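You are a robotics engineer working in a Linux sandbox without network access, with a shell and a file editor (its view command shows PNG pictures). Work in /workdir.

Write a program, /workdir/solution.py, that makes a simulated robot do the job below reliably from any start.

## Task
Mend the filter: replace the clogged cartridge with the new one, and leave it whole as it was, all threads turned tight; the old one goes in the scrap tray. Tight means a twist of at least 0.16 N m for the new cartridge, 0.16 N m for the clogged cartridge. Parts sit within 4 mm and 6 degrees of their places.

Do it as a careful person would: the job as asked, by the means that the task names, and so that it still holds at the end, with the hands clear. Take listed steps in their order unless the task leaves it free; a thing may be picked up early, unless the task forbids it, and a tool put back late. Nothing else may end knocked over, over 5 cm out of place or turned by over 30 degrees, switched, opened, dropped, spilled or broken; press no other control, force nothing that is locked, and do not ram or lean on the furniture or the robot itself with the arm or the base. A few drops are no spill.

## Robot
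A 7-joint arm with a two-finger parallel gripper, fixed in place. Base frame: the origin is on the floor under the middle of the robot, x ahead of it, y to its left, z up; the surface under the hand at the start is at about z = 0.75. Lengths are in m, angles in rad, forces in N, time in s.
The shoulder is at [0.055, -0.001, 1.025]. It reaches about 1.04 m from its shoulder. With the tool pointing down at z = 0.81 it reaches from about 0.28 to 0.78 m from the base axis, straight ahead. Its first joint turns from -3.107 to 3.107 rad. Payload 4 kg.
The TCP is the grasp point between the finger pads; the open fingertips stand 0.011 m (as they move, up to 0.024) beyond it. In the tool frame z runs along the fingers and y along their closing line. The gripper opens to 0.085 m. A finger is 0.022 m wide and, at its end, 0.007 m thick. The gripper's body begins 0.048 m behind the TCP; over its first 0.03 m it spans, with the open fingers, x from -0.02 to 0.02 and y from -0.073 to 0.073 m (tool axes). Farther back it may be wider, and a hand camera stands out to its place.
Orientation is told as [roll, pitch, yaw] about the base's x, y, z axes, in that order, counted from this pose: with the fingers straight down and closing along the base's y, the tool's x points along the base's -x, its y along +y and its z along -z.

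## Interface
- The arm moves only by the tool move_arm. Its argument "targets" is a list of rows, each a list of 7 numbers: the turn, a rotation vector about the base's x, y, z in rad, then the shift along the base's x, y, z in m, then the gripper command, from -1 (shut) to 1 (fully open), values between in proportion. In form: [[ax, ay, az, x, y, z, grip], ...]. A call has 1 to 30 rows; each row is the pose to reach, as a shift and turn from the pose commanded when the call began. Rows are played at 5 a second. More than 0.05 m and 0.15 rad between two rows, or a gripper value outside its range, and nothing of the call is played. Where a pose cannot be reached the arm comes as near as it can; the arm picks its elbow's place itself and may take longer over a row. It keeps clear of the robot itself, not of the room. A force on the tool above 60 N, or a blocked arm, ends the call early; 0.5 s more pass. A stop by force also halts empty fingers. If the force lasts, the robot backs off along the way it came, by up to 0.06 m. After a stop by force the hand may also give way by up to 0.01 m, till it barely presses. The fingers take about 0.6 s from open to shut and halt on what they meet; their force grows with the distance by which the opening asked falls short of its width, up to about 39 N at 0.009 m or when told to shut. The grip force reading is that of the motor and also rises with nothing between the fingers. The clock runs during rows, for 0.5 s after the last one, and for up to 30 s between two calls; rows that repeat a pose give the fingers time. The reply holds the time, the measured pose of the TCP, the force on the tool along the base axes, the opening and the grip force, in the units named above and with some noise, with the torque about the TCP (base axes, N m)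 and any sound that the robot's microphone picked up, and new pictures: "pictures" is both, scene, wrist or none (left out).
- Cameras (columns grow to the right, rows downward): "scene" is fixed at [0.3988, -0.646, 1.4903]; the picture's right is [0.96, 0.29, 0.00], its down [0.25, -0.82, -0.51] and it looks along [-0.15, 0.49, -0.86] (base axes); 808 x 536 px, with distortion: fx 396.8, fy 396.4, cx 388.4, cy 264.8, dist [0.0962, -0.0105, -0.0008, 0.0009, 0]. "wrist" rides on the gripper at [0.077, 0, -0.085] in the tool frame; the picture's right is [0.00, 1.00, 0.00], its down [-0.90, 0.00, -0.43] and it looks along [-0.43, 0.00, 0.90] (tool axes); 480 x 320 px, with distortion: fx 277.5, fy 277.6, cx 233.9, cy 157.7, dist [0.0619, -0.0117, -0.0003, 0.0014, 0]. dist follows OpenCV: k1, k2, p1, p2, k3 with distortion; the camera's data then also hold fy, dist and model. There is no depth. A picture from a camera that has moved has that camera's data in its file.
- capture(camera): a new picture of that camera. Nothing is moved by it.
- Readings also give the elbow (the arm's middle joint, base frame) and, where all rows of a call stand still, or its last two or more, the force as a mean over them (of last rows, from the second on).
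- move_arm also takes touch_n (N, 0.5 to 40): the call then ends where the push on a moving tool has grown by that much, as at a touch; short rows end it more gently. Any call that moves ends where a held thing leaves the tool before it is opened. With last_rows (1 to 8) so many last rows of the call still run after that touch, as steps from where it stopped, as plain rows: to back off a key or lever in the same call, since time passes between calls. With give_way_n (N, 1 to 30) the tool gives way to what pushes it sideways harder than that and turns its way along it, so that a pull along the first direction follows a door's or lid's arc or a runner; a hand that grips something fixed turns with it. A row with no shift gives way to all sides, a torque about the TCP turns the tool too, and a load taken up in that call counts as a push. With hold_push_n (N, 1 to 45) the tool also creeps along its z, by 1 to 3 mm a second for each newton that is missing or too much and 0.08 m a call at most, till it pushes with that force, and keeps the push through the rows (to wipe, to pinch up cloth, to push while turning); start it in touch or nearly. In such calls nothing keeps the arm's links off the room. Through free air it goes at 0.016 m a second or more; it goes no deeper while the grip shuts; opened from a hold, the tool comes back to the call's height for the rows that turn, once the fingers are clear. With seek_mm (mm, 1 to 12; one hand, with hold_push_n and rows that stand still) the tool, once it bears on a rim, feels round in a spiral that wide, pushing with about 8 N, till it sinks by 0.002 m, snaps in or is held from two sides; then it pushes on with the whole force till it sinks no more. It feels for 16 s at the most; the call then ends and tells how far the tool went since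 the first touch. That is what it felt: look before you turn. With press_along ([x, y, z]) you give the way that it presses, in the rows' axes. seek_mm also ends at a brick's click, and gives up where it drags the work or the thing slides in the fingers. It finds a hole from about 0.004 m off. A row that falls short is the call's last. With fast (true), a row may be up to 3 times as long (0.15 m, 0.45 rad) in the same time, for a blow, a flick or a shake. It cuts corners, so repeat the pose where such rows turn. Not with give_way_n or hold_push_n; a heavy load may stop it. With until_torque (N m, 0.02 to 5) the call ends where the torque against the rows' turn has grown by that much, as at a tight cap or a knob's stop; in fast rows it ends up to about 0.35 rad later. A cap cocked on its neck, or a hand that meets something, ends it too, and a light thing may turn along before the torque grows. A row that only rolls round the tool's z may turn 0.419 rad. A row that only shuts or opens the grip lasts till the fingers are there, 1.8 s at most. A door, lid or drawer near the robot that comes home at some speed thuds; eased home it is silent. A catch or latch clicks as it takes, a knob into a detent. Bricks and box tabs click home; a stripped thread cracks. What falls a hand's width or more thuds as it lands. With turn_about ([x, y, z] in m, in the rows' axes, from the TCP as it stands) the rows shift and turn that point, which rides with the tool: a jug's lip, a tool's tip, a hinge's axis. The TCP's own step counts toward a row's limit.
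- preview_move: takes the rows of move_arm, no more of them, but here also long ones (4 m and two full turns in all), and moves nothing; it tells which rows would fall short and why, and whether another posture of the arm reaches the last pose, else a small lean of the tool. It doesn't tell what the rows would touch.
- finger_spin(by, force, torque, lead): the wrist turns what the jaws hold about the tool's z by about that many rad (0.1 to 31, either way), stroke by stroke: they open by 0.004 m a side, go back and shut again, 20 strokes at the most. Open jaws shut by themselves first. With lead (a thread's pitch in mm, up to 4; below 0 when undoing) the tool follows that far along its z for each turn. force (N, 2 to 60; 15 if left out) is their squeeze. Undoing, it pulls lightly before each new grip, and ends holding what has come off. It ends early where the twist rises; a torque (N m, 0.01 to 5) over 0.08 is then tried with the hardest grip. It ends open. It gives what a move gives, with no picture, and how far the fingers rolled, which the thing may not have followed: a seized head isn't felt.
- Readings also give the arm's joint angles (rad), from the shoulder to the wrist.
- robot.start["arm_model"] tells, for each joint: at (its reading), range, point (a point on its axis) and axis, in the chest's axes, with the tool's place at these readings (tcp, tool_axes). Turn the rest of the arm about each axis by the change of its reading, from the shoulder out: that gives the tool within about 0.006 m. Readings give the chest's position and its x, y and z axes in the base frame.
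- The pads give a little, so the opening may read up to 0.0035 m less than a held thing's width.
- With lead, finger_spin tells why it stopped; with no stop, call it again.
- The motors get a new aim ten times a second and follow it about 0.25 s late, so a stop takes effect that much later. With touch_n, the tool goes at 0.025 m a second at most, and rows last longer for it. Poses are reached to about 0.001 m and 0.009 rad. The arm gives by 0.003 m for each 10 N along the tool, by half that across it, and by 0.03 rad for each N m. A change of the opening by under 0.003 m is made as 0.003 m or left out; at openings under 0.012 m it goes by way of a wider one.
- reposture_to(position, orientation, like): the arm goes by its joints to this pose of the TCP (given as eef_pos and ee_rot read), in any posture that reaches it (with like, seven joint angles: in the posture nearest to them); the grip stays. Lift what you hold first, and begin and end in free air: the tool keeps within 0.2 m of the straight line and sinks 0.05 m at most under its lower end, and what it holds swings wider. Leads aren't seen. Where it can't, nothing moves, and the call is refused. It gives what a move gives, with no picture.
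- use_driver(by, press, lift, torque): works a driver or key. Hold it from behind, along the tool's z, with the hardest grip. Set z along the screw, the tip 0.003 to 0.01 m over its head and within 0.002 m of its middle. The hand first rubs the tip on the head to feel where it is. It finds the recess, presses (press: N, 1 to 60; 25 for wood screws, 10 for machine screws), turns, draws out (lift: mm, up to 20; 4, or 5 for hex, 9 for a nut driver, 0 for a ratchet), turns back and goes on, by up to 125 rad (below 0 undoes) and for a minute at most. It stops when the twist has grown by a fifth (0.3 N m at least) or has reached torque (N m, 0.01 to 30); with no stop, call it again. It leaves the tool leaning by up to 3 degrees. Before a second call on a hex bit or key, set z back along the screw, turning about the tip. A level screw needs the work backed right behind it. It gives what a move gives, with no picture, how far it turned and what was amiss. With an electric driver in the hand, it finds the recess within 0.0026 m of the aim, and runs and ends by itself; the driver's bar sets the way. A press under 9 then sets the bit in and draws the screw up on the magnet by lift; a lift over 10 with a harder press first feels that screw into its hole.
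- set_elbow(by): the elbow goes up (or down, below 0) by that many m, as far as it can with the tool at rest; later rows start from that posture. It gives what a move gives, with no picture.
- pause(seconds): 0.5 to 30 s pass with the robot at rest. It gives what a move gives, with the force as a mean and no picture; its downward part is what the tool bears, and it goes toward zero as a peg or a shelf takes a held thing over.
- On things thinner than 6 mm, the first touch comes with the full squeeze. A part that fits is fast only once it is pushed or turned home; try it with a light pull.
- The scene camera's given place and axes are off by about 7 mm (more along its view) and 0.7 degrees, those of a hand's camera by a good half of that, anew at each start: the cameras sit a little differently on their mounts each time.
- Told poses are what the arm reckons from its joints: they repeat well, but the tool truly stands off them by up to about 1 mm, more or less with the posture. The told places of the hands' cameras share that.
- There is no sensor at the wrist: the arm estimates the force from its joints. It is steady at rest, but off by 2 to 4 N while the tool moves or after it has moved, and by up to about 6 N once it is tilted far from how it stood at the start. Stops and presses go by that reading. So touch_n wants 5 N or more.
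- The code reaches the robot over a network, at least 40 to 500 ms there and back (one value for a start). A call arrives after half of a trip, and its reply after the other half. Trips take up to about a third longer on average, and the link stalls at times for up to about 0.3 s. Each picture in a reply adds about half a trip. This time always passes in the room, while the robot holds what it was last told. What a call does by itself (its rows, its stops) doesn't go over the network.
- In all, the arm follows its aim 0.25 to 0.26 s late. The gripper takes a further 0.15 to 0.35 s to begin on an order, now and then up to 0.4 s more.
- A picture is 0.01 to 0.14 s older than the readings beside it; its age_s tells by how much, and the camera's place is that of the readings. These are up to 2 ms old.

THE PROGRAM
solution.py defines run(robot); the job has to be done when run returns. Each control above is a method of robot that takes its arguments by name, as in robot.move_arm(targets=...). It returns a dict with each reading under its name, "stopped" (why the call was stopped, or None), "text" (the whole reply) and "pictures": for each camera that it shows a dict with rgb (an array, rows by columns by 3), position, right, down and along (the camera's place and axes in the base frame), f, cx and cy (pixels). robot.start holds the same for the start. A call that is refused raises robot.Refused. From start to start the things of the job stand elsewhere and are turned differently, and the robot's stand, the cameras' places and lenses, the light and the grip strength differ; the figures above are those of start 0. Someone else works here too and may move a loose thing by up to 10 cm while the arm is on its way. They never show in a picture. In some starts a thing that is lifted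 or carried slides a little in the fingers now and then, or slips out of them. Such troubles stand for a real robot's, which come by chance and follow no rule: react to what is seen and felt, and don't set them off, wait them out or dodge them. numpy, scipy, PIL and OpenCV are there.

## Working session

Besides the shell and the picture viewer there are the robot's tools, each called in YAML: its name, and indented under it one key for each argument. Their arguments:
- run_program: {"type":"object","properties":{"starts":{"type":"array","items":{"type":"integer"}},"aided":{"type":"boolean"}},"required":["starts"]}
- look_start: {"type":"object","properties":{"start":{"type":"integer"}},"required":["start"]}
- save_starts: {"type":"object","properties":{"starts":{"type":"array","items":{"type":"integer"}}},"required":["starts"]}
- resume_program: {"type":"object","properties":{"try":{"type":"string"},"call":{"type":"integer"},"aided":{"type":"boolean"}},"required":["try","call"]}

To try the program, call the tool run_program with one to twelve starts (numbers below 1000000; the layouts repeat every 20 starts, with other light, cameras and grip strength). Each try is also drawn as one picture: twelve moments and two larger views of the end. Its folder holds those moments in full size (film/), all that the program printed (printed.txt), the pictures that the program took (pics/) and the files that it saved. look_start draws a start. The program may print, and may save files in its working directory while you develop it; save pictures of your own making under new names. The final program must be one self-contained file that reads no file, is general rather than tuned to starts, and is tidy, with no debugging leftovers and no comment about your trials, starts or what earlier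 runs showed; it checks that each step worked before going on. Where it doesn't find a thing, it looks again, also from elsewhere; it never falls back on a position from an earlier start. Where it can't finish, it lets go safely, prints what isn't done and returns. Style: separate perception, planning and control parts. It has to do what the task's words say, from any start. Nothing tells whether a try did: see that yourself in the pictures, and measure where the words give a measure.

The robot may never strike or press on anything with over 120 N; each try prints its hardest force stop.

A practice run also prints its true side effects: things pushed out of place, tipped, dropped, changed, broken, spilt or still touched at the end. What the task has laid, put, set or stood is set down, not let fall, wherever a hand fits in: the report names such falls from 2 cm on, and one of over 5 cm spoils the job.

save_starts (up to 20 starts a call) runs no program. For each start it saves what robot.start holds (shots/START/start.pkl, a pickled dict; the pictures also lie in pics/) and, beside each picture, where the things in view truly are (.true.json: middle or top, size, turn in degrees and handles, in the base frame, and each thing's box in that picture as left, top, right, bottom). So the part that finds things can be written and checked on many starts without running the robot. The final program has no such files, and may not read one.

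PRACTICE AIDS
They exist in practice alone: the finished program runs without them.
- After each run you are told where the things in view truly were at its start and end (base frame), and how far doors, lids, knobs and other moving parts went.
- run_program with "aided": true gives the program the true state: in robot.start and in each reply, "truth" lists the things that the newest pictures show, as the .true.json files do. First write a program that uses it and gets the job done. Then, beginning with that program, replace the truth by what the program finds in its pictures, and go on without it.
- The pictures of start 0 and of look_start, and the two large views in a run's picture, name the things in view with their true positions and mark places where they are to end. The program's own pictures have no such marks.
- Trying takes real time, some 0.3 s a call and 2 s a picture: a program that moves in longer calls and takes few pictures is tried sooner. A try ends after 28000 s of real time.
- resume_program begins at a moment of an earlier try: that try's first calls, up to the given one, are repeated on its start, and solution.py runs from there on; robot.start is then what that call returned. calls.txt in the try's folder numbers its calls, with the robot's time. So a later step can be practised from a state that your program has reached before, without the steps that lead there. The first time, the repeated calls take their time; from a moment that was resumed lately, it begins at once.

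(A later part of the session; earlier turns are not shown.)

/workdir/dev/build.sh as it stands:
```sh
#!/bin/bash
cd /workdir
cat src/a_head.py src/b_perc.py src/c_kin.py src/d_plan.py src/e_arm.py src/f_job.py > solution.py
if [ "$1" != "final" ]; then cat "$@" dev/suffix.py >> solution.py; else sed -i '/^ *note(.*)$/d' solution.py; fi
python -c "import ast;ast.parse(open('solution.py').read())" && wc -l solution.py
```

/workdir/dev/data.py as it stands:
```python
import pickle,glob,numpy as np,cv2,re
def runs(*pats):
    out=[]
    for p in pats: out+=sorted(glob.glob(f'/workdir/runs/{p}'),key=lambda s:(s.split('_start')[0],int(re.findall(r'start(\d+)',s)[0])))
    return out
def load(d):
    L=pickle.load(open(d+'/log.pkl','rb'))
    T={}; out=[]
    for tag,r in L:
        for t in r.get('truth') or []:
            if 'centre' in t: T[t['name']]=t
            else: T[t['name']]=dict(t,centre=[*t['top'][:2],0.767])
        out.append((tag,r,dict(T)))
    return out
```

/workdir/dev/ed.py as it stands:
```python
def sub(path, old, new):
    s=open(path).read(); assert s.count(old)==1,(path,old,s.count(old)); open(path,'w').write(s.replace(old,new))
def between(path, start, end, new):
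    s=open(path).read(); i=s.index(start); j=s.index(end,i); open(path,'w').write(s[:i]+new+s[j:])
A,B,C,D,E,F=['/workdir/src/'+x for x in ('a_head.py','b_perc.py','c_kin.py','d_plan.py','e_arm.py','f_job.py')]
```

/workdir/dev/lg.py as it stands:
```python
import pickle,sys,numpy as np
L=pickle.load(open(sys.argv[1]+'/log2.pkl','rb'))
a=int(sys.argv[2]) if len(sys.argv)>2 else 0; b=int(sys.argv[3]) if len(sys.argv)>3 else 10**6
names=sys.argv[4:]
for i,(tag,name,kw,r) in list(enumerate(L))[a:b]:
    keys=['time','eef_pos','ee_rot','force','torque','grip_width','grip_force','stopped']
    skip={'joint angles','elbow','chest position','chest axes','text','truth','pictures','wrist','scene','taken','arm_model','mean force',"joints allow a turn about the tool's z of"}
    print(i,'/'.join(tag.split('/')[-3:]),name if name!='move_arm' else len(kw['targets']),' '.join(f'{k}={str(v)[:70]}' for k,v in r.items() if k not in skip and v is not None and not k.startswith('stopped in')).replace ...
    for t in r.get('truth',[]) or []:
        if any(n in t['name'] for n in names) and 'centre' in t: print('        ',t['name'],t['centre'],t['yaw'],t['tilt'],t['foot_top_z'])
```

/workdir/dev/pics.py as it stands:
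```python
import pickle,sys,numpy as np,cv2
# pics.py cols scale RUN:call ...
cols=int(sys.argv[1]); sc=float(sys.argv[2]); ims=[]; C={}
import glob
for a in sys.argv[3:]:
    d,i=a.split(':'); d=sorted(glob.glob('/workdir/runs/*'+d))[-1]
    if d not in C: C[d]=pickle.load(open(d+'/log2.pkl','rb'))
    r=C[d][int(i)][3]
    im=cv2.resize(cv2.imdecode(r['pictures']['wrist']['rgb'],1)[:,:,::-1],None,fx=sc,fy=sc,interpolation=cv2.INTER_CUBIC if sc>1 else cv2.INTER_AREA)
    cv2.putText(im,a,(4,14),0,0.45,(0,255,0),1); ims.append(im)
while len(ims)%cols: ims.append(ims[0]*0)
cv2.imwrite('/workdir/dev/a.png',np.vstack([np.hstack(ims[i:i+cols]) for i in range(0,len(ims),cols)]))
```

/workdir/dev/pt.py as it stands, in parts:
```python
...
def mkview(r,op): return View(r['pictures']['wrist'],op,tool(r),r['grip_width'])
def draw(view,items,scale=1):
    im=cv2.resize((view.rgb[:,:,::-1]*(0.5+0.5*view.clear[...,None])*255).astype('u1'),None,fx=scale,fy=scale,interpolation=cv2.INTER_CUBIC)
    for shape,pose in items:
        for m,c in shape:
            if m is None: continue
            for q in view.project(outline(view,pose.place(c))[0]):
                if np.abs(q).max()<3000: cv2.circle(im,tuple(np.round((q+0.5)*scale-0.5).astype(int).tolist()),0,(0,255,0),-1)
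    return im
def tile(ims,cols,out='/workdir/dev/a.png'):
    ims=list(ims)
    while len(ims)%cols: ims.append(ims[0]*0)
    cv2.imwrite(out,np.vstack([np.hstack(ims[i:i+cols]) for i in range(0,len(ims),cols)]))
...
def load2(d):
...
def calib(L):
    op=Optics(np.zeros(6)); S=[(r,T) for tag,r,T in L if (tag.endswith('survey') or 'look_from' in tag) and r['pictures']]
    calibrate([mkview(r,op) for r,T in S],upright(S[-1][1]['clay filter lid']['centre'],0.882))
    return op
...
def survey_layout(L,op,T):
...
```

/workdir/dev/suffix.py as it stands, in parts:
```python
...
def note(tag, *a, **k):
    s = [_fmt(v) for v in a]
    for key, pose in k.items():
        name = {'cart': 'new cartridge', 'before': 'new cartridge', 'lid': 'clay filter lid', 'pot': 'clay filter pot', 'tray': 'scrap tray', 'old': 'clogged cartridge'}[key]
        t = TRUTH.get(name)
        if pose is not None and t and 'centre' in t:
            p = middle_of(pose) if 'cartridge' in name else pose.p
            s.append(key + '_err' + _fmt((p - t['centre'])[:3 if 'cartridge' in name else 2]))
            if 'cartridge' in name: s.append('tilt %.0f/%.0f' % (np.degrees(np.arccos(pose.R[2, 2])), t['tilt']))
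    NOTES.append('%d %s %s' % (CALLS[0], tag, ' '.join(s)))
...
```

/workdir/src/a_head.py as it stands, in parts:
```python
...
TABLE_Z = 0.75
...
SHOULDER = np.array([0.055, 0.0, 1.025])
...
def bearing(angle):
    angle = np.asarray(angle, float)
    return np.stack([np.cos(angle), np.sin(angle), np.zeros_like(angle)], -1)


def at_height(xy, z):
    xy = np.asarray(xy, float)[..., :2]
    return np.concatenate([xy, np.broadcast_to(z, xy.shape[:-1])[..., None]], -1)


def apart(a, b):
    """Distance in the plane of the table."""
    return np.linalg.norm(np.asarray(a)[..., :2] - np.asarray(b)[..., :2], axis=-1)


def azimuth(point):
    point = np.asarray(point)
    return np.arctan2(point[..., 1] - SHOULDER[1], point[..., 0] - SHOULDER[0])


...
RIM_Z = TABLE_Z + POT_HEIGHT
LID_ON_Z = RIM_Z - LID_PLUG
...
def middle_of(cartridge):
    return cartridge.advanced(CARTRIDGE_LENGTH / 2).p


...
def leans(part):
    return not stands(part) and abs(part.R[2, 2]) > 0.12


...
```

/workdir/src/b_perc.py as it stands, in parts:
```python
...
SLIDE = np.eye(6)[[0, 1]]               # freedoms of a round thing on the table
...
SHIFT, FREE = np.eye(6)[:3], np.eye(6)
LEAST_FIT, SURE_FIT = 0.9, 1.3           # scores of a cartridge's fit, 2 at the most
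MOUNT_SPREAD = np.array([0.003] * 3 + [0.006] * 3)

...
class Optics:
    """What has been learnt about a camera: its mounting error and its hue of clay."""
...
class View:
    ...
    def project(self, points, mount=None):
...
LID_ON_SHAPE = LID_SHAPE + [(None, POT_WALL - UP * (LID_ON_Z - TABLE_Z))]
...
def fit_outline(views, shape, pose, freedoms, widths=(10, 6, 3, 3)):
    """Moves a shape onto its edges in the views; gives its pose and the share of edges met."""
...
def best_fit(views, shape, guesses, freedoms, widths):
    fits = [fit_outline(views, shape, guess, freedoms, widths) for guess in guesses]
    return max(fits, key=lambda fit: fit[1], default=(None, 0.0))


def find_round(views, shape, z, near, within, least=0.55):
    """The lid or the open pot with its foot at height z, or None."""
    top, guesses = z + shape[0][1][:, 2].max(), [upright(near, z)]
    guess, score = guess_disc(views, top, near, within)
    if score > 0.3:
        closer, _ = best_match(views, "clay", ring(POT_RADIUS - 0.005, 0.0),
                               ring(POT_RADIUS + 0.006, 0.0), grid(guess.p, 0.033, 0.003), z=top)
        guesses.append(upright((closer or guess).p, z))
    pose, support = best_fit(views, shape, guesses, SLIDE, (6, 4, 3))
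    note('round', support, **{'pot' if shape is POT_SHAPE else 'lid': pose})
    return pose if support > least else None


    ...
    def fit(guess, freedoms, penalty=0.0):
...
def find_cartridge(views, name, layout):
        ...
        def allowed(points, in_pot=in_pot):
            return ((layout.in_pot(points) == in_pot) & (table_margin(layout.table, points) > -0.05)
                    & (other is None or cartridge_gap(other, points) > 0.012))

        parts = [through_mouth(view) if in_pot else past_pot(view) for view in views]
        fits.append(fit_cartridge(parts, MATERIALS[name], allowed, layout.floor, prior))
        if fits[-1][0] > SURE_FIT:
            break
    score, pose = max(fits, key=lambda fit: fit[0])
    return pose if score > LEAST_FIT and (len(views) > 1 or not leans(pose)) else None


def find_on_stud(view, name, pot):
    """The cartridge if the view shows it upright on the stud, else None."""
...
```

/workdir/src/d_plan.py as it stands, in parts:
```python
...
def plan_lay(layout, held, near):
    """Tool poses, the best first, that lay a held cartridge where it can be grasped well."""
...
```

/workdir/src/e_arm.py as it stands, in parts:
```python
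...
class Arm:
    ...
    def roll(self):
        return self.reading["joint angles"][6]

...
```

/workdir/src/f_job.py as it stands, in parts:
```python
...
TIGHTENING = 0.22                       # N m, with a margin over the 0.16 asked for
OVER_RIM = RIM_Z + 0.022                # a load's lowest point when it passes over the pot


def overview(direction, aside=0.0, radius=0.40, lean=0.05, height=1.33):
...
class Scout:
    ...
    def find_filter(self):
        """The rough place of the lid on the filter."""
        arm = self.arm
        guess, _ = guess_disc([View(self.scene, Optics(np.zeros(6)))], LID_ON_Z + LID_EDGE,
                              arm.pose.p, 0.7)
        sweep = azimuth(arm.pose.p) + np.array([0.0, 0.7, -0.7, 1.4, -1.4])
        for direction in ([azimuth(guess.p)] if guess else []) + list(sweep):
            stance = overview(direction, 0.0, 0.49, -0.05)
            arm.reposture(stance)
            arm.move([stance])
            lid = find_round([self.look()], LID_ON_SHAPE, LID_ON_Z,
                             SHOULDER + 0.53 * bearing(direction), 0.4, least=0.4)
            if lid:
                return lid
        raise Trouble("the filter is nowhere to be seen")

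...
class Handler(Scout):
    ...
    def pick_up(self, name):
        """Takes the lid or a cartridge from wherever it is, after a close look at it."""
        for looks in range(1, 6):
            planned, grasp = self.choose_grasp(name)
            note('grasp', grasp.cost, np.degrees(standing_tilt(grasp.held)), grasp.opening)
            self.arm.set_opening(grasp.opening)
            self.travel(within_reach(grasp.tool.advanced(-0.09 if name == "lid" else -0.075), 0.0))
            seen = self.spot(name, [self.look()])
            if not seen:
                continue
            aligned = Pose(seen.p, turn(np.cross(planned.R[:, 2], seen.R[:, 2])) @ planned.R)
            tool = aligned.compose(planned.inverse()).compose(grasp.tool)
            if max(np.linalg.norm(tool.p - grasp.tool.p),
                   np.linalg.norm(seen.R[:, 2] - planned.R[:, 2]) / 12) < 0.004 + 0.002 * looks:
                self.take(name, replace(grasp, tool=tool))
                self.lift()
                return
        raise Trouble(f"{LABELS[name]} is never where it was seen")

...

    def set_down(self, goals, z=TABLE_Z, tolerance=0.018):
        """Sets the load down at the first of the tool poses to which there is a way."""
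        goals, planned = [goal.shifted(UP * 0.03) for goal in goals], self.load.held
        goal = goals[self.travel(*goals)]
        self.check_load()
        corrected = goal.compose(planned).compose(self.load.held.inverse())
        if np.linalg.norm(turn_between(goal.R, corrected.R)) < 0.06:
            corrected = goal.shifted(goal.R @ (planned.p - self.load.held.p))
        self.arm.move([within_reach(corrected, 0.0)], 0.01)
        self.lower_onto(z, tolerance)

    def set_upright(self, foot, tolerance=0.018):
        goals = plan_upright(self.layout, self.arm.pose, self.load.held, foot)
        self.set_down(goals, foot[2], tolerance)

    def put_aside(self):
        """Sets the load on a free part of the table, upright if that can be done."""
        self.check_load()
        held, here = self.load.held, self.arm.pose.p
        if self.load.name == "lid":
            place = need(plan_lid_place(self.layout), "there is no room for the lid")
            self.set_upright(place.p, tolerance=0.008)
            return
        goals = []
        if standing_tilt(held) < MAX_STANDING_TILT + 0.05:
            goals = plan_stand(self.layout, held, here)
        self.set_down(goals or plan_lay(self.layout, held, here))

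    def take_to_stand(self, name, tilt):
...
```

View /workdir/dev/a.png

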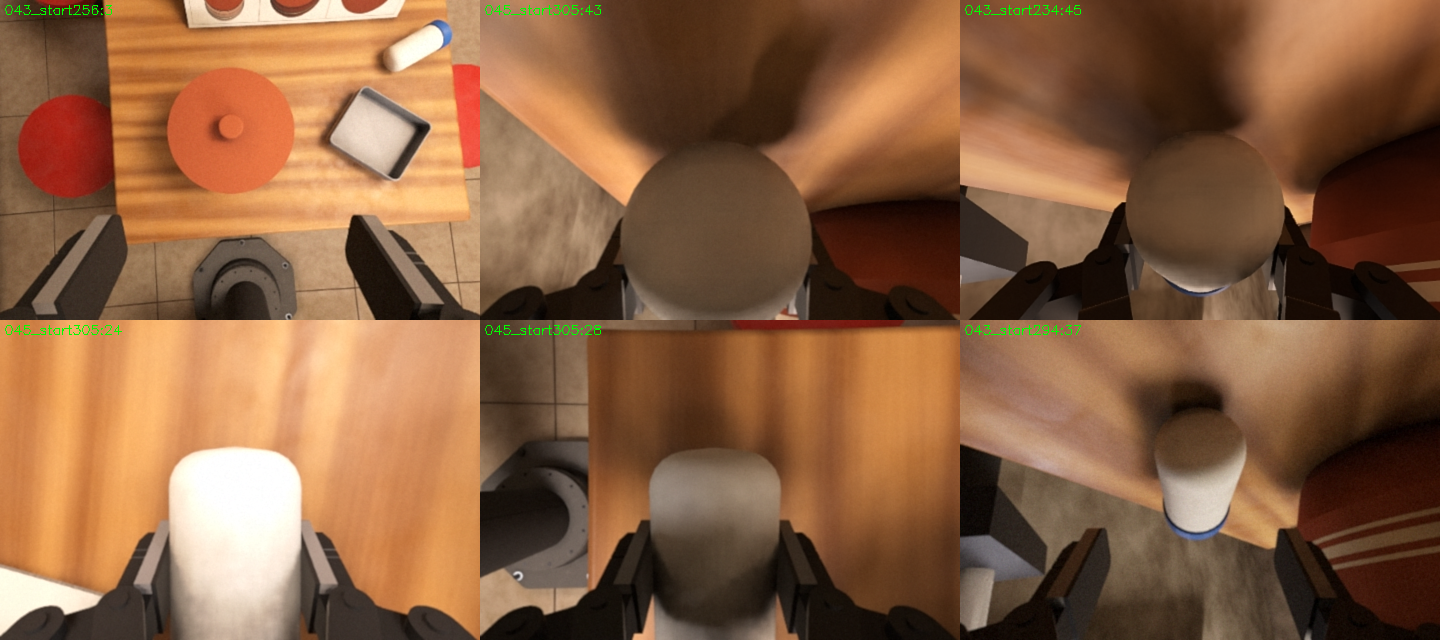

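```bash
cd /workdir; cat > dev/t38.py <<'E'
exec(open('/workdir/dev/pt.py').read())
import glob, multiprocessing as mp
cv2.setNumThreads(1)
def one(d):
    L=pickle.load(open(d+'/log2.pkl','rb'))[:8]
    last=None; T={}
    for tag,name,kw,r in L:
        for t in r.get('truth') or []:
            if 'centre' in t: T[t['name']]=t
        if 'eef_pos' in r: last=r
        if 'find_filter' in tag and r['pictures']:
            r=dict(r,eef_pos=last['eef_pos'],ee_rot=last['ee_rot'],grip_width=last['grip_width'],pictures={c:dict(p,rgb=cv2.imdecode(p['rgb'],1)) for c,p in r['pictures'].items()})
            v=mkview(r,Optics(np.zeros(6))); t=T.get('clay filter lid')
            if not t: return None
            lid=find_round([v],LID_ON_SHAPE,LID_ON_Z,SHOULDER+0.53*bearing(azimuth(r['eef_pos'])),0.4,least=0.0)
            if lid is None: return d,0,0,0,0
            s0=fit_outline([v],LID_ON_SHAPE,lid,SLIDE,(3,))[1]
            p,s=fit_outline([v],LID_ON_SHAPE,lid,SHIFT,(6,4,3))
            return d,round(s0,2),round(s,2),round((p.p[2]-LID_ON_Z)*1e3,1),round(float(apart(p.p,t['centre']))*1e3,1)
ds=sorted(d[:-9] for d in glob.glob('runs/0*/log2.pkl'))
with mp.Pool() as p: R=[r for r in p.map(one,ds) if r]
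print(len(R))
for k in (1,2): print(sorted(R,key=lambda r:r[k])[:4])
print(sorted(R,key=lambda r:-abs(r[3]))[:4]); print(sorted(R,key=lambda r:-abs(r[4]))[:3])
E
python dev/t38.py
```

```text
138
[('runs/028_start214', 0.03, 0.04, np.float64(-9.5), 99.7), ('runs/023_start72', 0.18, 0.18, np.float64(1.8), 364.3), ('runs/024_start111', 0.4, 0.99, np.float64(14.1), 6.2), ('runs/043_start256', 0.46, 1.0, np.float64(12.3), 1.7)]
[('runs/028_start214', 0.03, 0.04, np.float64(-9.5), 99.7), ('runs/023_start72', 0.18, 0.18, np.float64(1.8), 364.3), ('runs/033_start234', 0.54, 0.66, np.float64(-14.9), 49.0), ('runs/022_start71', 0.94, 0.94, np.float64(1.6), 5.2)]
[('runs/033_start234', 0.54, 0.66, np.float64(-14.9), 49.0), ('runs/024_start111', 0.4, 0.99, np.float64(14.1), 6.2), ('runs/033_start238', 0.92, 0.98, np.float64(-13.5), 5.6), ('runs/022_start63', 0.53, 1.0, np.float64(12.6), 5.0)]
[('runs/023_start72', 0.18, 0.18, np.float64(1.8), 364.3), ('runs/028_start214', 0.03, 0.04, np.float64(-9.5), 99.7), ('runs/033_start234', 0.54, 0.66, np.float64(-14.9), 49.0)]
```

```bash
cd /workdir; cat > /tmp/e.py <<'E'
exec(open('/workdir/dev/ed.py').read())
sub(B,'''def find_round(views, shape, z, near, within, least=0.55):''','''def find_round(views, shape, z, near, within, least=0.55, freedoms=SLIDE):''')
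sub(B,'''best_fit(views, shape, guesses, SLIDE, (6, 4, 3))''','''best_fit(views, shape, guesses, freedoms, (6, 4, 3))''')
sub(F,'''0.53 * bearing(direction), 0.4, least=0.4)''','''0.53 * bearing(direction), 0.4, freedoms=SHIFT)''')
sub(B,'''    score, pose = max(fits, key=lambda fit: fit[0])
    return pose if score > LEAST_FIT and (len(views) > 1 or not leans(pose)) else None
''','''    score, pose = max(fits, key=lambda fit: fit[0])
    confirms = prior and pose and apart(middle_of(pose), middle_of(prior)) < 0.008
    least = CONFIRMING_FIT if confirms else LEAST_FIT
    return pose if score > least and (len(views) > 1 or not leans(pose)) else None
''')
sub(B,'''LEAST_FIT, SURE_FIT = 0.9, 1.3           # scores of a cartridge's fit, 2 at the most
''','''# Scores of a cartridge's fit, 2 at the most; less is asked where it was seen before.
CONFIRMING_FIT, LEAST_FIT, SURE_FIT = 0.7, 0.9, 1.3
''')
sub(F,'''            if not seen:
                continue
''','''            if not seen:
                self.failed_grasps.append(grasp.tool)
                continue
''')
sub(F,'''        """Sets the load on a free part of the table, upright if that can be done."""
''','''        """Sets the load on a free part of the table, upright if that can be done.

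        If a cartridge keeps bearing too soon it hangs lower than it looks, so more is allowed.
        """
''')
sub(F,'''        self.set_down(goals or plan_lay(self.layout, held, here))
''','''        self.set_down(goals or plan_lay(self.layout, held, here),
                      tolerance=EARLY_TOUCH * (1 + len(self.layout.taken)))
''')
sub(F,"def set_down(self, goals, z=TABLE_Z, tolerance=0.018):","def set_down(self, goals, z=TABLE_Z, tolerance=EARLY_TOUCH):")
sub(F,"def set_upright(self, foot, tolerance=0.018):","def set_upright(self, foot, tolerance=EARLY_TOUCH):")
sub(F,'''OVER_RIM = RIM_Z + 0.022                # a load's lowest point when it passes over the pot
''','''OVER_RIM = RIM_Z + 0.022                # a load's lowest point when it passes over the pot
EARLY_TOUCH = 0.018                     # how much sooner than reckoned a load may bear
''')
E
python /tmp/e.py; sed -i 's/np.arccos(pose.R\[2, 2\])/tilt_of(pose)/' dev/suffix.py; dev/build.sh /dev/null
```

```text
2110 solution.py
```

run_program:
  starts: [312,313,314,315,316,317,318,319,325,334,337,345]
  aided: true

```text
start 312: the program ran to its end; ended at 563 s after 141 calls; force stops 0; side effects: none; picture: runs/046_start312/film.png
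truly, at the start (base frame, m): clay filter pot middle [0.37, -0.506, 0.82], turned -158.0 degrees; clay filter lid middle [0.37, -0.506, 0.908], turned -158.0 degrees; new cartridge middle [0.255, -0.706, 0.776], turned -122.0 degrees; scrap tray top [0.077, -0.538, 0.754], turned -132.0 degrees
truly, at the end (base frame, m): clay filter pot middle [0.369, -0.506, 0.82], turned -162.0 degrees; clay filter lid middle [0.369, -0.506, 0.908], turned -158.0 degrees; clogged cartridge middle [0.079, -0.538, 0.807], turned 37.0 degrees; scrap tray top [0.077, -0.538, 0.754], turned -132.0 degrees; leaflet middle [0.636, -0.642, 0.883], turned -127.0 degrees; scrap tray middle [0.077, -0.538, 0.767], turned -132.0 degrees
Done.

start 313: the program ran to its end; ended at 506 s after 127 calls; force stops 0; side effects: none; picture: runs/046_start313/film.png
truly, at the start (base frame, m): clay filter pot middle [0.343, -0.446, 0.82], turned -112.0 degrees; clay filter lid middle [0.343, -0.446, 0.908], turned -112.0 degrees; new cartridge middle [0.228, -0.682, 0.776], turned 0.0 degrees; scrap tray top [0.107, -0.554, 0.754], turned -112.0 degrees
truly, at the end (base frame, m): clay filter pot middle [0.343, -0.446, 0.82], turned -113.0 degrees; clay filter lid middle [0.343, -0.446, 0.908], turned -112.0 degrees; clogged cartridge middle [0.108, -0.554, 0.807], turned 103.0 degrees; scrap tray top [0.107, -0.554, 0.754], turned -112.0 degrees; leaflet middle [0.594, -0.585, 0.883], turned -137.0 degrees; scrap tray middle [0.107, -0.554, 0.767], turned -112.0 degrees
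Done.

start 314: the program ran to its end; ended at 235 s after 111 calls; force stops 0; side effects: cf candle broken; picture: runs/046_start314/film.png
truly, at the start (base frame, m): clay filter pot middle [0.546, 0.413, 0.82], turned -81.0 degrees; clay filter lid middle [0.546, 0.413, 0.908], turned -81.0 degrees; new cartridge middle [0.879, 0.306, 0.776], turned -25.0 degrees; scrap tray top [0.696, 0.177, 0.754], turned -140.0 degrees
truly, at the end (base frame, m): clay filter pot middle [0.546, 0.413, 0.82], turned -81.0 degrees; clay filter lid middle [0.546, 0.413, 0.908], turned -81.0 degrees; new cartridge middle [-9.121, -9.782, -60.048], turned 70.0 degrees; scrap tray top [0.696, 0.177, 0.754], turned -140.0 degrees
TROUBLE 51 the new cartridge is not to be seen
TROUBLE 70 the new cartridge is not to be seen
TROUBLE 89 the new cartridge is not to be seen
TROUBLE 108 the new cartridge is not to be seen
Not done: stand the new cartridge up; take the lid off; put the clogged cartridge in the scrap tray; screw the new cartridge on tight; put the lid back (the new cartridge is not to be seen).

start 315: the program ran to its end; ended at 490 s after 129 calls; force stops 0; side effects: none; picture: runs/046_start315/film.png
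truly, at the start (base frame, m): clay filter pot middle [0.269, -0.51, 0.82], turned -169.0 degrees; clay filter lid middle [0.269, -0.51, 0.908], turned -169.0 degrees; new cartridge middle [0.133, -0.748, 0.776], turned 53.0 degrees; scrap tray top [-0.004, -0.595, 0.754], turned -122.0 degrees
truly, at the end (base frame, m): clay filter pot middle [0.268, -0.509, 0.82], turned -169.0 degrees; clay filter lid middle [0.268, -0.509, 0.908], turned -168.0 degrees; clogged cartridge middle [-0.003, -0.595, 0.807], turned 42.0 degrees; scrap tray top [-0.004, -0.595, 0.754], turned -122.0 degrees; leaflet middle [0.52, -0.628, 0.883], turned -136.0 degrees; scrap tray middle [-0.004, -0.595, 0.767], turned -122.0 degrees
Done.

start 316: the program ran to its end; ended at 521 s after 128 calls; force stops 0; side effects: none; picture: runs/046_start316/film.png
truly, at the start (base frame, m): clay filter pot middle [0.423, -0.416, 0.82], turned 173.0 degrees; clay filter lid middle [0.423, -0.416, 0.908], turned 173.0 degrees; new cartridge middle [0.271, -0.778, 0.776], turned 70.0 degrees; scrap tray top [0.216, -0.608, 0.754], turned -172.0 degrees
truly, at the end (base frame, m): clay filter pot middle [0.422, -0.416, 0.82], turned 173.0 degrees; clay filter lid middle [0.423, -0.416, 0.908], turned 173.0 degrees; clogged cartridge middle [0.218, -0.61, 0.807], turned 28.0 degrees; scrap tray top [0.216, -0.608, 0.754], turned -172.0 degrees; scrap tray middle [0.216, -0.608, 0.767], turned -172.0 degrees; leaflet middle [0.553, -0.749, 0.883], turned -137.0 degrees
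Done.

start 317: the program ran to its end; ended at 531 s after 127 calls; force stops 0; side effects: none; picture: runs/046_start317/film.png
truly, at the start (base frame, m): clay filter pot middle [0.494, -0.093, 0.82], turned -40.0 degrees; clay filter lid middle [0.494, -0.093, 0.908], turned -40.0 degrees; new cartridge middle [0.53, -0.324, 0.776], turned 169.0 degrees; scrap tray top [0.342, -0.455, 0.754], turned -88.0 degrees; scrap tray middle [0.342, -0.455, 0.767], turned -88.0 degrees
truly, at the end (base frame, m): clay filter pot middle [0.493, -0.092, 0.82], turned -40.0 degrees; clay filter lid middle [0.494, -0.092, 0.908], turned -41.0 degrees; clogged cartridge middle [0.342, -0.453, 0.807], turned 156.0 degrees; leaflet middle [0.757, -0.246, 0.883], turned -89.0 degrees
Done.

start 318: the program ran to its end; ended at 484 s after 128 calls; force stops 0; side effects: none; picture: runs/046_start318/film.png
truly, at the start (base frame, m): clay filter pot middle [0.41, -0.504, 0.82], turned -158.0 degrees; clay filter lid middle [0.41, -0.504, 0.908], turned -158.0 degrees; new cartridge middle [0.313, -0.759, 0.776], turned 9.0 degrees; scrap tray top [0.195, -0.635, 0.754], turned -150.0 degrees
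truly, at the end (base frame, m): clay filter pot middle [0.41, -0.503, 0.82], turned -166.0 degrees; clay filter lid middle [0.411, -0.503, 0.908], turned -158.0 degrees; clogged cartridge middle [0.197, -0.636, 0.807], turned 45.0 degrees; scrap tray top [0.195, -0.635, 0.754], turned -150.0 degrees; leaflet middle [0.609, -0.745, 0.883], turned -126.0 degrees; scrap tray middle [0.195, -0.635, 0.767], turned -150.0 degrees
Done.

start 319: the program ran to its end; ended at 550 s after 140 calls; force stops 0; side effects: none; picture: runs/046_start319/film.png
truly, at the start (base frame, m): clay filter pot middle [0.309, -0.432, 0.82], turned -129.0 degrees; clay filter lid middle [0.309, -0.432, 0.908], turned -129.0 degrees; new cartridge middle [0.191, -0.769, 0.776], turned 151.0 degrees; scrap tray top [0.118, -0.56, 0.754], turned 158.0 degrees; scrap tray middle [0.118, -0.56, 0.767], turned 158.0 degrees
truly, at the end (base frame, m): clay filter pot middle [0.31, -0.432, 0.82], turned -129.0 degrees; clay filter lid middle [0.31, -0.432, 0.908], turned -129.0 degrees; clogged cartridge middle [0.119, -0.559, 0.807], turned -107.0 degrees; scrap tray top [0.118, -0.56, 0.754], turned 158.0 degrees; scrap tray middle [0.118, -0.56, 0.767], turned 158.0 degrees; leaflet middle [0.61, -0.658, 0.883], turned -136.0 degrees
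TROUBLE 68 a part has slipped out of the fingers
Done.

start 325: the program ran to its end; ended at 603 s after 164 calls; force stops 0; side effects: none; picture: runs/046_start325/film.png
truly, at the start (base frame, m): clay filter pot middle [0.382, -0.487, 0.82], turned -115.0 degrees; clay filter lid middle [0.382, -0.487, 0.908], turned -115.0 degrees; new cartridge middle [0.313, -0.723, 0.776], turned -127.0 degrees; scrap tray top [0.159, -0.62, 0.754], turned -121.0 degrees
truly, at the end (base frame, m): clay filter pot middle [0.382, -0.487, 0.82], turned -115.0 degrees; clay filter lid middle [0.383, -0.487, 0.908], turned -115.0 degrees; clogged cartridge middle [0.161, -0.62, 0.807], turned 89.0 degrees; scrap tray top [0.159, -0.62, 0.754], turned -121.0 degrees; leaflet middle [0.603, -0.668, 0.883], turned -140.0 degrees; scrap tray middle [0.159, -0.62, 0.767], turned -121.0 degrees
TROUBLE 25 a part has slipped out of the fingers
Done.

start 334: the program ran to its end; ended at 539 s after 147 calls; force stops 0; side effects: none; picture: runs/046_start334/film.png
truly, at the start (base frame, m): clay filter pot middle [0.546, 0.413, 0.82], turned -81.0 degrees; clay filter lid middle [0.546, 0.413, 0.908], turned -81.0 degrees; new cartridge middle [0.879, 0.306, 0.776], turned -25.0 degrees; scrap tray top [0.696, 0.177, 0.754], turned -140.0 degrees
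truly, at the end (base frame, m): clay filter pot middle [0.545, 0.413, 0.82], turned -82.0 degrees; clay filter lid middle [0.546, 0.413, 0.908], turned -81.0 degrees; clogged cartridge middle [0.696, 0.181, 0.807], turned 131.0 degrees; scrap tray top [0.696, 0.177, 0.754], turned -140.0 degrees; scrap tray middle [0.696, 0.177, 0.767], turned -140.0 degrees; leaflet middle [0.822, 0.645, 0.883], turned -41.0 degrees
Done.

start 337: the program ran to its end; ended at 533 s after 143 calls; force stops 0; side effects: none; picture: runs/046_start337/film.png
truly, at the start (base frame, m): clay filter pot middle [0.494, -0.093, 0.82], turned -40.0 degrees; clay filter lid middle [0.494, -0.093, 0.908], turned -40.0 degrees; new cartridge middle [0.53, -0.324, 0.776], turned 169.0 degrees; scrap tray top [0.342, -0.455, 0.754], turned -88.0 degrees; leaflet middle [0.757, -0.246, 0.883], turned -89.0 degrees; scrap tray middle [0.342, -0.455, 0.767], turned -88.0 degrees
truly, at the end (base frame, m): clay filter pot middle [0.493, -0.093, 0.82], turned -40.0 degrees; clay filter lid middle [0.494, -0.094, 0.908], turned -42.0 degrees; clogged cartridge middle [0.343, -0.455, 0.807], turned 156.0 degrees; leaflet middle [0.758, -0.246, 0.883], turned -89.0 degrees
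Done.

start 345: the program ran to its end; ended at 548 s after 143 calls; force stops 0; side effects: none; picture: runs/046_start345/film.png
truly, at the start (base frame, m): clay filter pot middle [0.382, -0.487, 0.82], turned -115.0 degrees; clay filter lid middle [0.382, -0.487, 0.908], turned -115.0 degrees; new cartridge middle [0.313, -0.723, 0.776], turned -127.0 degrees; scrap tray top [0.159, -0.62, 0.754], turned -121.0 degrees
truly, at the end (base frame, m): clay filter pot middle [0.382, -0.487, 0.82], turned -115.0 degrees; clay filter lid middle [0.383, -0.487, 0.908], turned -115.0 degrees; clogged cartridge middle [0.161, -0.62, 0.807], turned 86.0 degrees; scrap tray top [0.159, -0.62, 0.754], turned -121.0 degrees; leaflet middle [0.603, -0.668, 0.883], turned -140.0 degrees; scrap tray middle [0.159, -0.62, 0.767], turned -121.0 degrees
Done.
```

```bash
cd /workdir; head -24 runs/046_start314/notes.txt | cut -c1-150; python dev/lg.py runs/046_start314 16 42 "new cartridge" | cut -c1-330
```

```text
3 round 0.99 lid_err[1.0,5.9]
11 round 0.96 lid_err[1.0,6.1]
16 calib 0.991 [-0.0,0.4,0.3,-7.5,4.4,1.5] lid_err[-0.3,1.7]
16 leaflet 1
16 tray 0.971 tray_err[-3.3,2.3]
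16 cartridge 1.41 4 cart_err[0.1,2.3,0.0] tilt 92/92
16 grasp 3.57 134 0.064
20 cartridge 1.05 13 cart_err[-1.1,1.5,0.0] tilt 92/92
22 take 0.000716
25 held 1.07 1.05 1 0.953 [1.9,-0.8,-0.7] cart_err[-0.3,-0.1,-0.8] tilt 92/92
28 held 1.11 1.09 1.04 1 [1.7,-0.9,0.6] cart_err[1.5,1.1,0.8] tilt 92/92
30 down 9.98e-05
32 grasp 0.254 52 0.072
35 cartridge 0 12 cart_err[9826.8,9752.0,60824.0] tilt 92/153
43 tray 0.968
43 cartridge 0 11 cart_err[9598.8,9906.1,60824.0] tilt 92/153
51 cartridge 0 12 cart_err[9640.7,9764.9,60824.0] tilt 92/153
51 TROUBLE the new cartridge is not to be seen 
62 tray 0.966
62 cartridge 0 11 cart_err[9624.2,9885.2,60824.0] tilt 92/153
70 cartridge 0 12 cart_err[9626.2,9871.6,60851.5] tilt 0/153
70 TROUBLE the new cartridge is not to be seen 
81 tray 0.971
81 cartridge 0 11 cart_err[9850.5,10584.8,60824.0] tilt 92/153
16 survey/look_from/look capture 
         new cartridge [0.879, 0.306, 0.776] -25.0 92 [0.747, 0.804]
17 stand_new_up/pick_up/set_opening 3 time=39.5 p=[0.5552,0.4087,1.0139] r=[0.0,0.0,2.251] f=[0.3,-0.1,2.4] t=[0.11,0.16,0.15] gwidth=0.064 gf=0.0
         new cartridge [0.879, 0.306, 0.776] -25.0 92 [0.747, 0.804]
18 pick_up/travel/move 25 time=45.2 p=[0.7606,0.338,0.9241] r=[0.566,-0.208,-1.421] f=[-0.8,-0.5,1.1] t=[0.2,0.31,0.09] gwidth=0.0644 gf=0.0
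         new cartridge [0.879, 0.306, 0.776] -25.0 92 [0.747, 0.804]
19 pick_up/travel/move 11 time=48.2 p=[0.8233,0.3162,0.8378] r=[0.346,-0.705,-0.674] f=[-1.4,-0.1,0.9] t=[0.37,0.23,0.13] gwidth=0.0644 gf=0.0
         new cartridge [0.879, 0.306, 0.776] -25.0 92 [0.747, 0.804]
20 stand_new_up/pick_up/look capture 
         new cartridge [0.879, 0.306, 0.776] -25.0 92 [0.747, 0.804]
21 pick_up/take/move 5 time=52.6 p=[0.847,0.3119,0.8116] r=[0.346,-0.71,-0.675] f=[-1.0,-0.7,0.4] t=[0.31,0.23,0.28] gwidth=0.0644 gf=0.2
         new cartridge [0.879, 0.306, 0.776] -25.0 92 [0.747, 0.804]
22 pick_up/take/feel_towards 12 time=55.8 p=[0.8742,0.3073,0.783] r=[0.346,-0.71,-0.675] f=[-0.7,-0.3,1.6] t=[0.27,0.32,0.0] gwidth=0.064 gf=0.0
         new cartridge [0.879, 0.306, 0.776] -25.0 92 [0.747, 0.804]
23 pick_up/take/set_opening 3 time=58.1 p=[0.8738,0.3074,0.7835] r=[0.347,-0.712,-0.681] f=[-0.5,-1.0,1.6] t=[0.45,0.35,-0.02] gwidth=0.0493 gf=41.3
         new cartridge [0.88, 0.307, 0.776] -36.0 92 [0.747, 0.805]
24 pick_up/lift/move 4 time=59.7 p=[0.874,0.3073,0.7986] r=[0.346,-0.712,-0.681] f=[-0.9,-0.6,0.0] t=[0.43,0.41,-0.04] gwidth=0.0493 gf=41.7
         new cartridge [0.88, 0.307, 0.791] -35.0 92 [0.762, 0.82]
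25 put_aside/check_load/look capture 
         new cartridge [0.88, 0.307, 0.791] -35.0 92 [0.762, 0.819]
26 set_down/travel/move 29 time=67.0 p=[0.7727,0.1047,0.8733] r=[-0.373,0.345,-3.109] f=[-1.2,1.6,1.1] t=[-0.26,0.22,-0.19] gwidth=0.0493 gf=41.6
         new cartridge [0.779, 0.107, 0.866] -148.0 149 [0.801, 0.932]
27 set_down/travel/move 20 time=71.8 p=[0.7056,-0.0303,0.8149] r=[-0.022,-0.743,1.588] f=[-1.4,0.3,1.9] t=[0.08,0.06,-0.19] gwidth=0.0493 gf=41.3
         new cartridge [0.706, -0.027, 0.806] 173.0 92 [0.771, 0.841]
28 set_down/check_load/look capture 
         new cartridge [0.706, -0.027, 0.806] 173.0 92 [0.771, 0.841]
29 put_aside/set_down/move 3 time=73.7 p=[0.7037,-0.0302,0.8145] r=[-0.024,-0.743,1.59] f=[-0.3,-0.5,0.5] t=[0.25,0.15,-0.05] gwidth=0.0493 gf=41.8
         new cartridge [0.704, -0.027, 0.806] 173.0 92 [0.77, 0.841]
30 set_down/lower_onto/feel_towards 15 stopped=stopped in row 10: the f on the tool changed by as much as was ask time=76.5 p=[0.7043,-0.0301,0.7844] r=[-0.024,-0.745,1.59] f=[-0.6,0.5,2.5] t=[0.02,0.03,0.14] gwidth=0.0493 gf=41.0
         new cartridge [0.704, -0.027, 0.776] 173.0 92 [0.741, 0.811]
31 set_down/lower_onto/set_opening 3 time=78.3 p=[0.7043,-0.0301,0.7845] r=[-0.023,-0.738,1.588] f=[0.7,0.9,2.0] t=[-0.13,0.11,0.15] gwidth=0.0724 gf=0.1 heard=crash
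         new cartridge [-9.121, -9.782, -60.048] 70.0 153 [-60.111, -59.984]
32 set_down/lower_onto/move 7 time=80.5 p=[0.7035,-0.0705,0.8292] r=[-0.024,-0.738,1.59] f=[-0.1,0.2,2.0] t=[0.04,0.14,-0.03] gwidth=0.0724 gf=0.0
         new cartridge [-9.121, -9.782, -60.048] 70.0 153 [-60.111, -59.984]
33 stand_new_up/pick_up/set_opening 3 time=82.4 p=[0.7033,-0.0705,0.8289] r=[-0.023,-0.738,1.59] f=[0.0,0.2,1.8] t=[0.06,0.15,-0.02] gwidth=0.0724 gf=0.1
         new cartridge [-9.121, -9.782, -60.048] 70.0 153 [-60.111, -59.984]
34 pick_up/travel/move 20 time=87.2 p=[0.7061,0.019,0.8354] r=[-0.009,0.696,1.569] f=[0.3,-2.8,-0.4] t=[0.36,0.16,-0.12] gwidth=0.0724 gf=0.0
         new cartridge [-9.121, -9.782, -60.048] 70.0 153 [-60.111, -59.984]
35 stand_new_up/pick_up/look capture 
         new cartridge [-9.121, -9.782, -60.048] 70.0 153 [-60.111, -59.984]
36 look_around/travel/move 24 time=94.6 p=[0.3305,0.234,1.222] r=[0.003,0.396,-2.444] f=[-0.2,1.7,1.0] t=[-0.12,0.04,-0.01] gwidth=0.0724 gf=0.0
         new cartridge [-9.121, -9.782, -60.048] 70.0 153 [-60.111, -59.984]
37 locate/look_around/look capture 
         new cartridge [-9.121, -9.782, -60.048] 70.0 153 [-60.111, -59.984]
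38 look_around/travel/move 9 time=97.5 p=[0.2872,0.4346,1.2184] r=[-0.004,0.494,-2.063] f=[-0.5,1.0,1.3] t=[0.23,0.01,-0.03] gwidth=0.0724 gf=0.0
         new cartridge [-9.121, -9.782, -60.048] 70.0 153 [-60.111, -59.984]
39 locate/look_around/look capture 
         new cartridge [-9.121, -9.782, -60.048] 70.0 153 [-60.111, -59.984]
40 look_around/travel/move 9 time=100.4 p=[0.4755,0.3553,1.2159] r=[0.009,0.745,-2.428] f=[-0.9,0.6,1.6] t=[0.13,0.39,-0.11] gwidth=0.0724 gf=0.0
         new cartridge [-9.121, -9.782, -60.048] 70.0 153 [-60.111, -59.984]
41 locate/look_around/look capture 
         new cartridge [-9.121, -9.782, -60.048] 70.0 153 [-60.111, -59.984]
```

```bash
cd /workdir; python - <<'E'
import pickle,glob,numpy as np
L=pickle.load(open('runs/046_start314/log2.pkl','rb'))
for i in (29,30,31):
    tag,name,kw,r=L[i]; print(i,tag,{k:(np.round(v,4).tolist() if k=='targets' else v) for k,v in kw.items()} if i!=30 else kw.keys()); print(r['text'][:1200]); print([t for t in r['truth'] if t['name']=='new cartridge'])
for d in sorted(glob.glob('runs/*/log2.pkl')):
    L=pickle.load(open(d,'rb'))
    for i,(tag,name,kw,r) in enumerate(L):
        if 'crash' in str(r.get('heard')): print(d,i,tag,r['grip_force'],L[i-1][3].get('grip_force'),r['eef_pos'])
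E
grep -l broken runs/*/*.txt; ls runs/046_start314 runs/046_start314/film; python dev/pics.py 2 1 046_start314:28 046_start314:35
```

```text
29 attempt/stand_new_up/put_aside/set_down/move {'targets': [[-0.0014, -0.0012, -0.0017, -0.0018, 0.0006, -0.0008, -1.0], [-0.0014, -0.0012, -0.0017, -0.0018, 0.0006, -0.0008, -1.0], [-0.0014, -0.0012, -0.0017, -0.0018, 0.0006, -0.0008, -1.0]]}
time: 73.7
eef_pos: [0.7037, -0.0302, 0.8145]
ee_rot: [-0.024, -0.743, 1.59]
force: [-0.3, -0.5, 0.5]
mean force: [-0.3, -0.33, 0.39]
torque: [0.25, 0.15, -0.05]
grip_width: 0.0493
grip_force: 41.8
joint angles: [-0.346, 1.222, 0.045, 0.761, -0.735, 1.496, -1.007]
elbow: [0.43, -0.1389, 1.1681]
joints allow a turn about the tool's z of: [2.094, -4.363]
chest position: [-0.0, -0.0001, 1.0248]
chest axes: [[1.0, 0.0, 0.0], [0.0, 1.0, 0.0], [0.0, 0.0, 1.0]]
[{'name': 'new cartridge', 'centre': [0.704, -0.027, 0.806], 'size': [0.054, 0.054, 0.107], 'yaw': 173.0, 'tilt': 92, 'foot_top_z': [0.77, 0.841]}]
30 attempt/stand_new_up/put_aside/set_down/lower_onto/feel_towards dict_keys(['targets', 'touch_n'])
time: 76.5
eef_pos: [0.7043, -0.0301, 0.7844]
ee_rot: [-0.024, -0.745, 1.59]
force: [-0.6, 0.5, 2.5]
torque: [0.02, 0.03, 0.14]
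grip_width: 0.0493
grip_force: 41.0
joint angles: [-0.347, 1.267, 0.042, 0.757, -0.737, 1.464, -0.981]
elbow: [0.4358, -0.1419, 1.15]
joints allow a turn about the tool's z of: [2.094, -4.363]
chest position: [-0.0, -0.0001, 1.0248]
chest axes: [[1.0, 0.0, 0.0], [0.0, 1.0, 0.0], [0.0, 0.0, 1.0]]
stopped in row 10: the force on the tool changed by as much as was asked; the commanded pose now lies on the row's line, as far along as the tool got
[{'name': 'new cartridge', 'centre': [0.704, -0.027, 0.776], 'size': [0.054, 0.054, 0.107], 'yaw': 173.0, 'tilt': 92, 'foot_top_z': [0.741, 0.811]}]
31 attempt/stand_new_up/put_aside/set_down/lower_onto/set_opening {'targets': [[0.0, 0.0, 0.0, 0.0, 0.0, 0.0, 0.6941], [0.0, 0.0, 0.0, 0.0, 0.0, 0.0, 0.6941], [0.0, 0.0, 0.0, 0.0, 0.0, 0.0, 0.6941]]}
time: 78.3
eef_pos: [0.7043, -0.0301, 0.7845]
ee_rot: [-0.023, -0.738, 1.588]
force: [0.7, 0.9, 2.0]
mean force: [0.46, 0.77, 2.11]
torque: [-0.13, 0.11, 0.15]
grip_width: 0.0724
grip_force: 0.1
joint angles: [-0.344, 1.264, 0.045, 0.763, -0.733, 1.459, -0.983]
elbow: [0.436, -0.14, 1.1519]
joints allow a turn about the tool's z of: [2.094, -4.363]
chest position: [-0.0, -0.0001, 1.0248]
chest axes: [[1.0, 0.0, 0.0], [0.0, 1.0, 0.0], [0.0, 0.0, 1.0]]
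heard: crash
[{'name': 'new cartridge', 'centre': [-9.121, -9.782, -60.048], 'size': [0.054, 0.054, 0.107], 'yaw': 70.0, 'tilt': 153, 'foot_top_z': [-60.111, -59.984]}]
runs/025_start137/log2.pkl 68 attempt/remove_old/hover/travel/move 20.1 0.0 [0.3819, -0.3611, 1.0604]
runs/029_start211/log2.pkl 116 attempt/recover/withdraw 0.1 0.0 [0.2839, -0.6471, 0.9264]
runs/033_start231/log2.pkl 26 attempt/stand_new_up/put_aside/set_down/travel/move 0.1 0.0 [0.1763, -0.6483, 0.8099]
runs/033_start233/log2.pkl 26 attempt/stand_new_up/put_aside/set_down/travel/move 0.1 0.0 [0.3113, -0.5932, 0.9899]
runs/046_start314/log2.pkl 31 attempt/stand_new_up/put_aside/set_down/lower_onto/set_opening 0.1 41.0 [0.7043, -0.0301, 0.7845]
runs/046_start314:
calls.txt
film
film.png
log2.pkl
notes.txt
pics
printed.txt
solution.py

runs/046_start314/film:
00_0s.png
01_21s.png
02_33s.png
03_53s.png
04_72s.png
05_87s.png
06_110s.png
07_125s.png
08_149s.png
09_182s.png
10_208s.png
11_235s.png
```

View /workdir/dev/a.png

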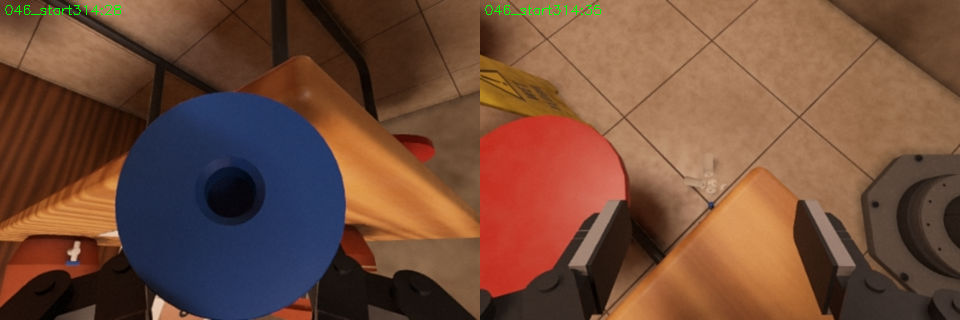

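```bash
cd /workdir; cat > dev/t39.py <<'E'
exec(open('/workdir/dev/pt.py').read())
L=load2(sys.argv[1]); op=calib(L[:19]); T=L[16][2]
lay=survey_layout(L[:19],op,T)
print(np.round(lay.table*1e3).tolist())
S=[r for tag,r,t in L[:19] if 'look_from' in tag and r['pictures']]
V=[mkview(r,op) for r in S[:4]]
ims=[]
for v in V:
    im=draw(v,[])
    dense=np.vstack([np.linspace(a,b,30) for a,b in zip(lay.table,np.roll(lay.table,-1,0))])
    cv2.polylines(im,[np.round(v.project(at_height(dense,TABLE_Z))).astype(np.int32)],True,(255,0,0),1)
    cv2.circle(im,tuple(np.round(v.project(np.array([0.704,-0.027,0.75]))).astype(int).tolist()),4,(0,255,0),-1)
    ims.append(im)
tile(ims,2)
E
python dev/t39.py runs/046_start314
```

```text
[[1146.0, 469.0], [1114.0, 509.0], [714.0, 973.0], [698.0, 973.0], [530.0, 813.0], [186.0, 469.0], [186.0, 453.0], [426.0, -99.0], [434.0, -115.0], [514.0, -227.0], [994.0, -227.0], [1114.0, -211.0], [1138.0, 205.0], [1146.0, 453.0]]
```

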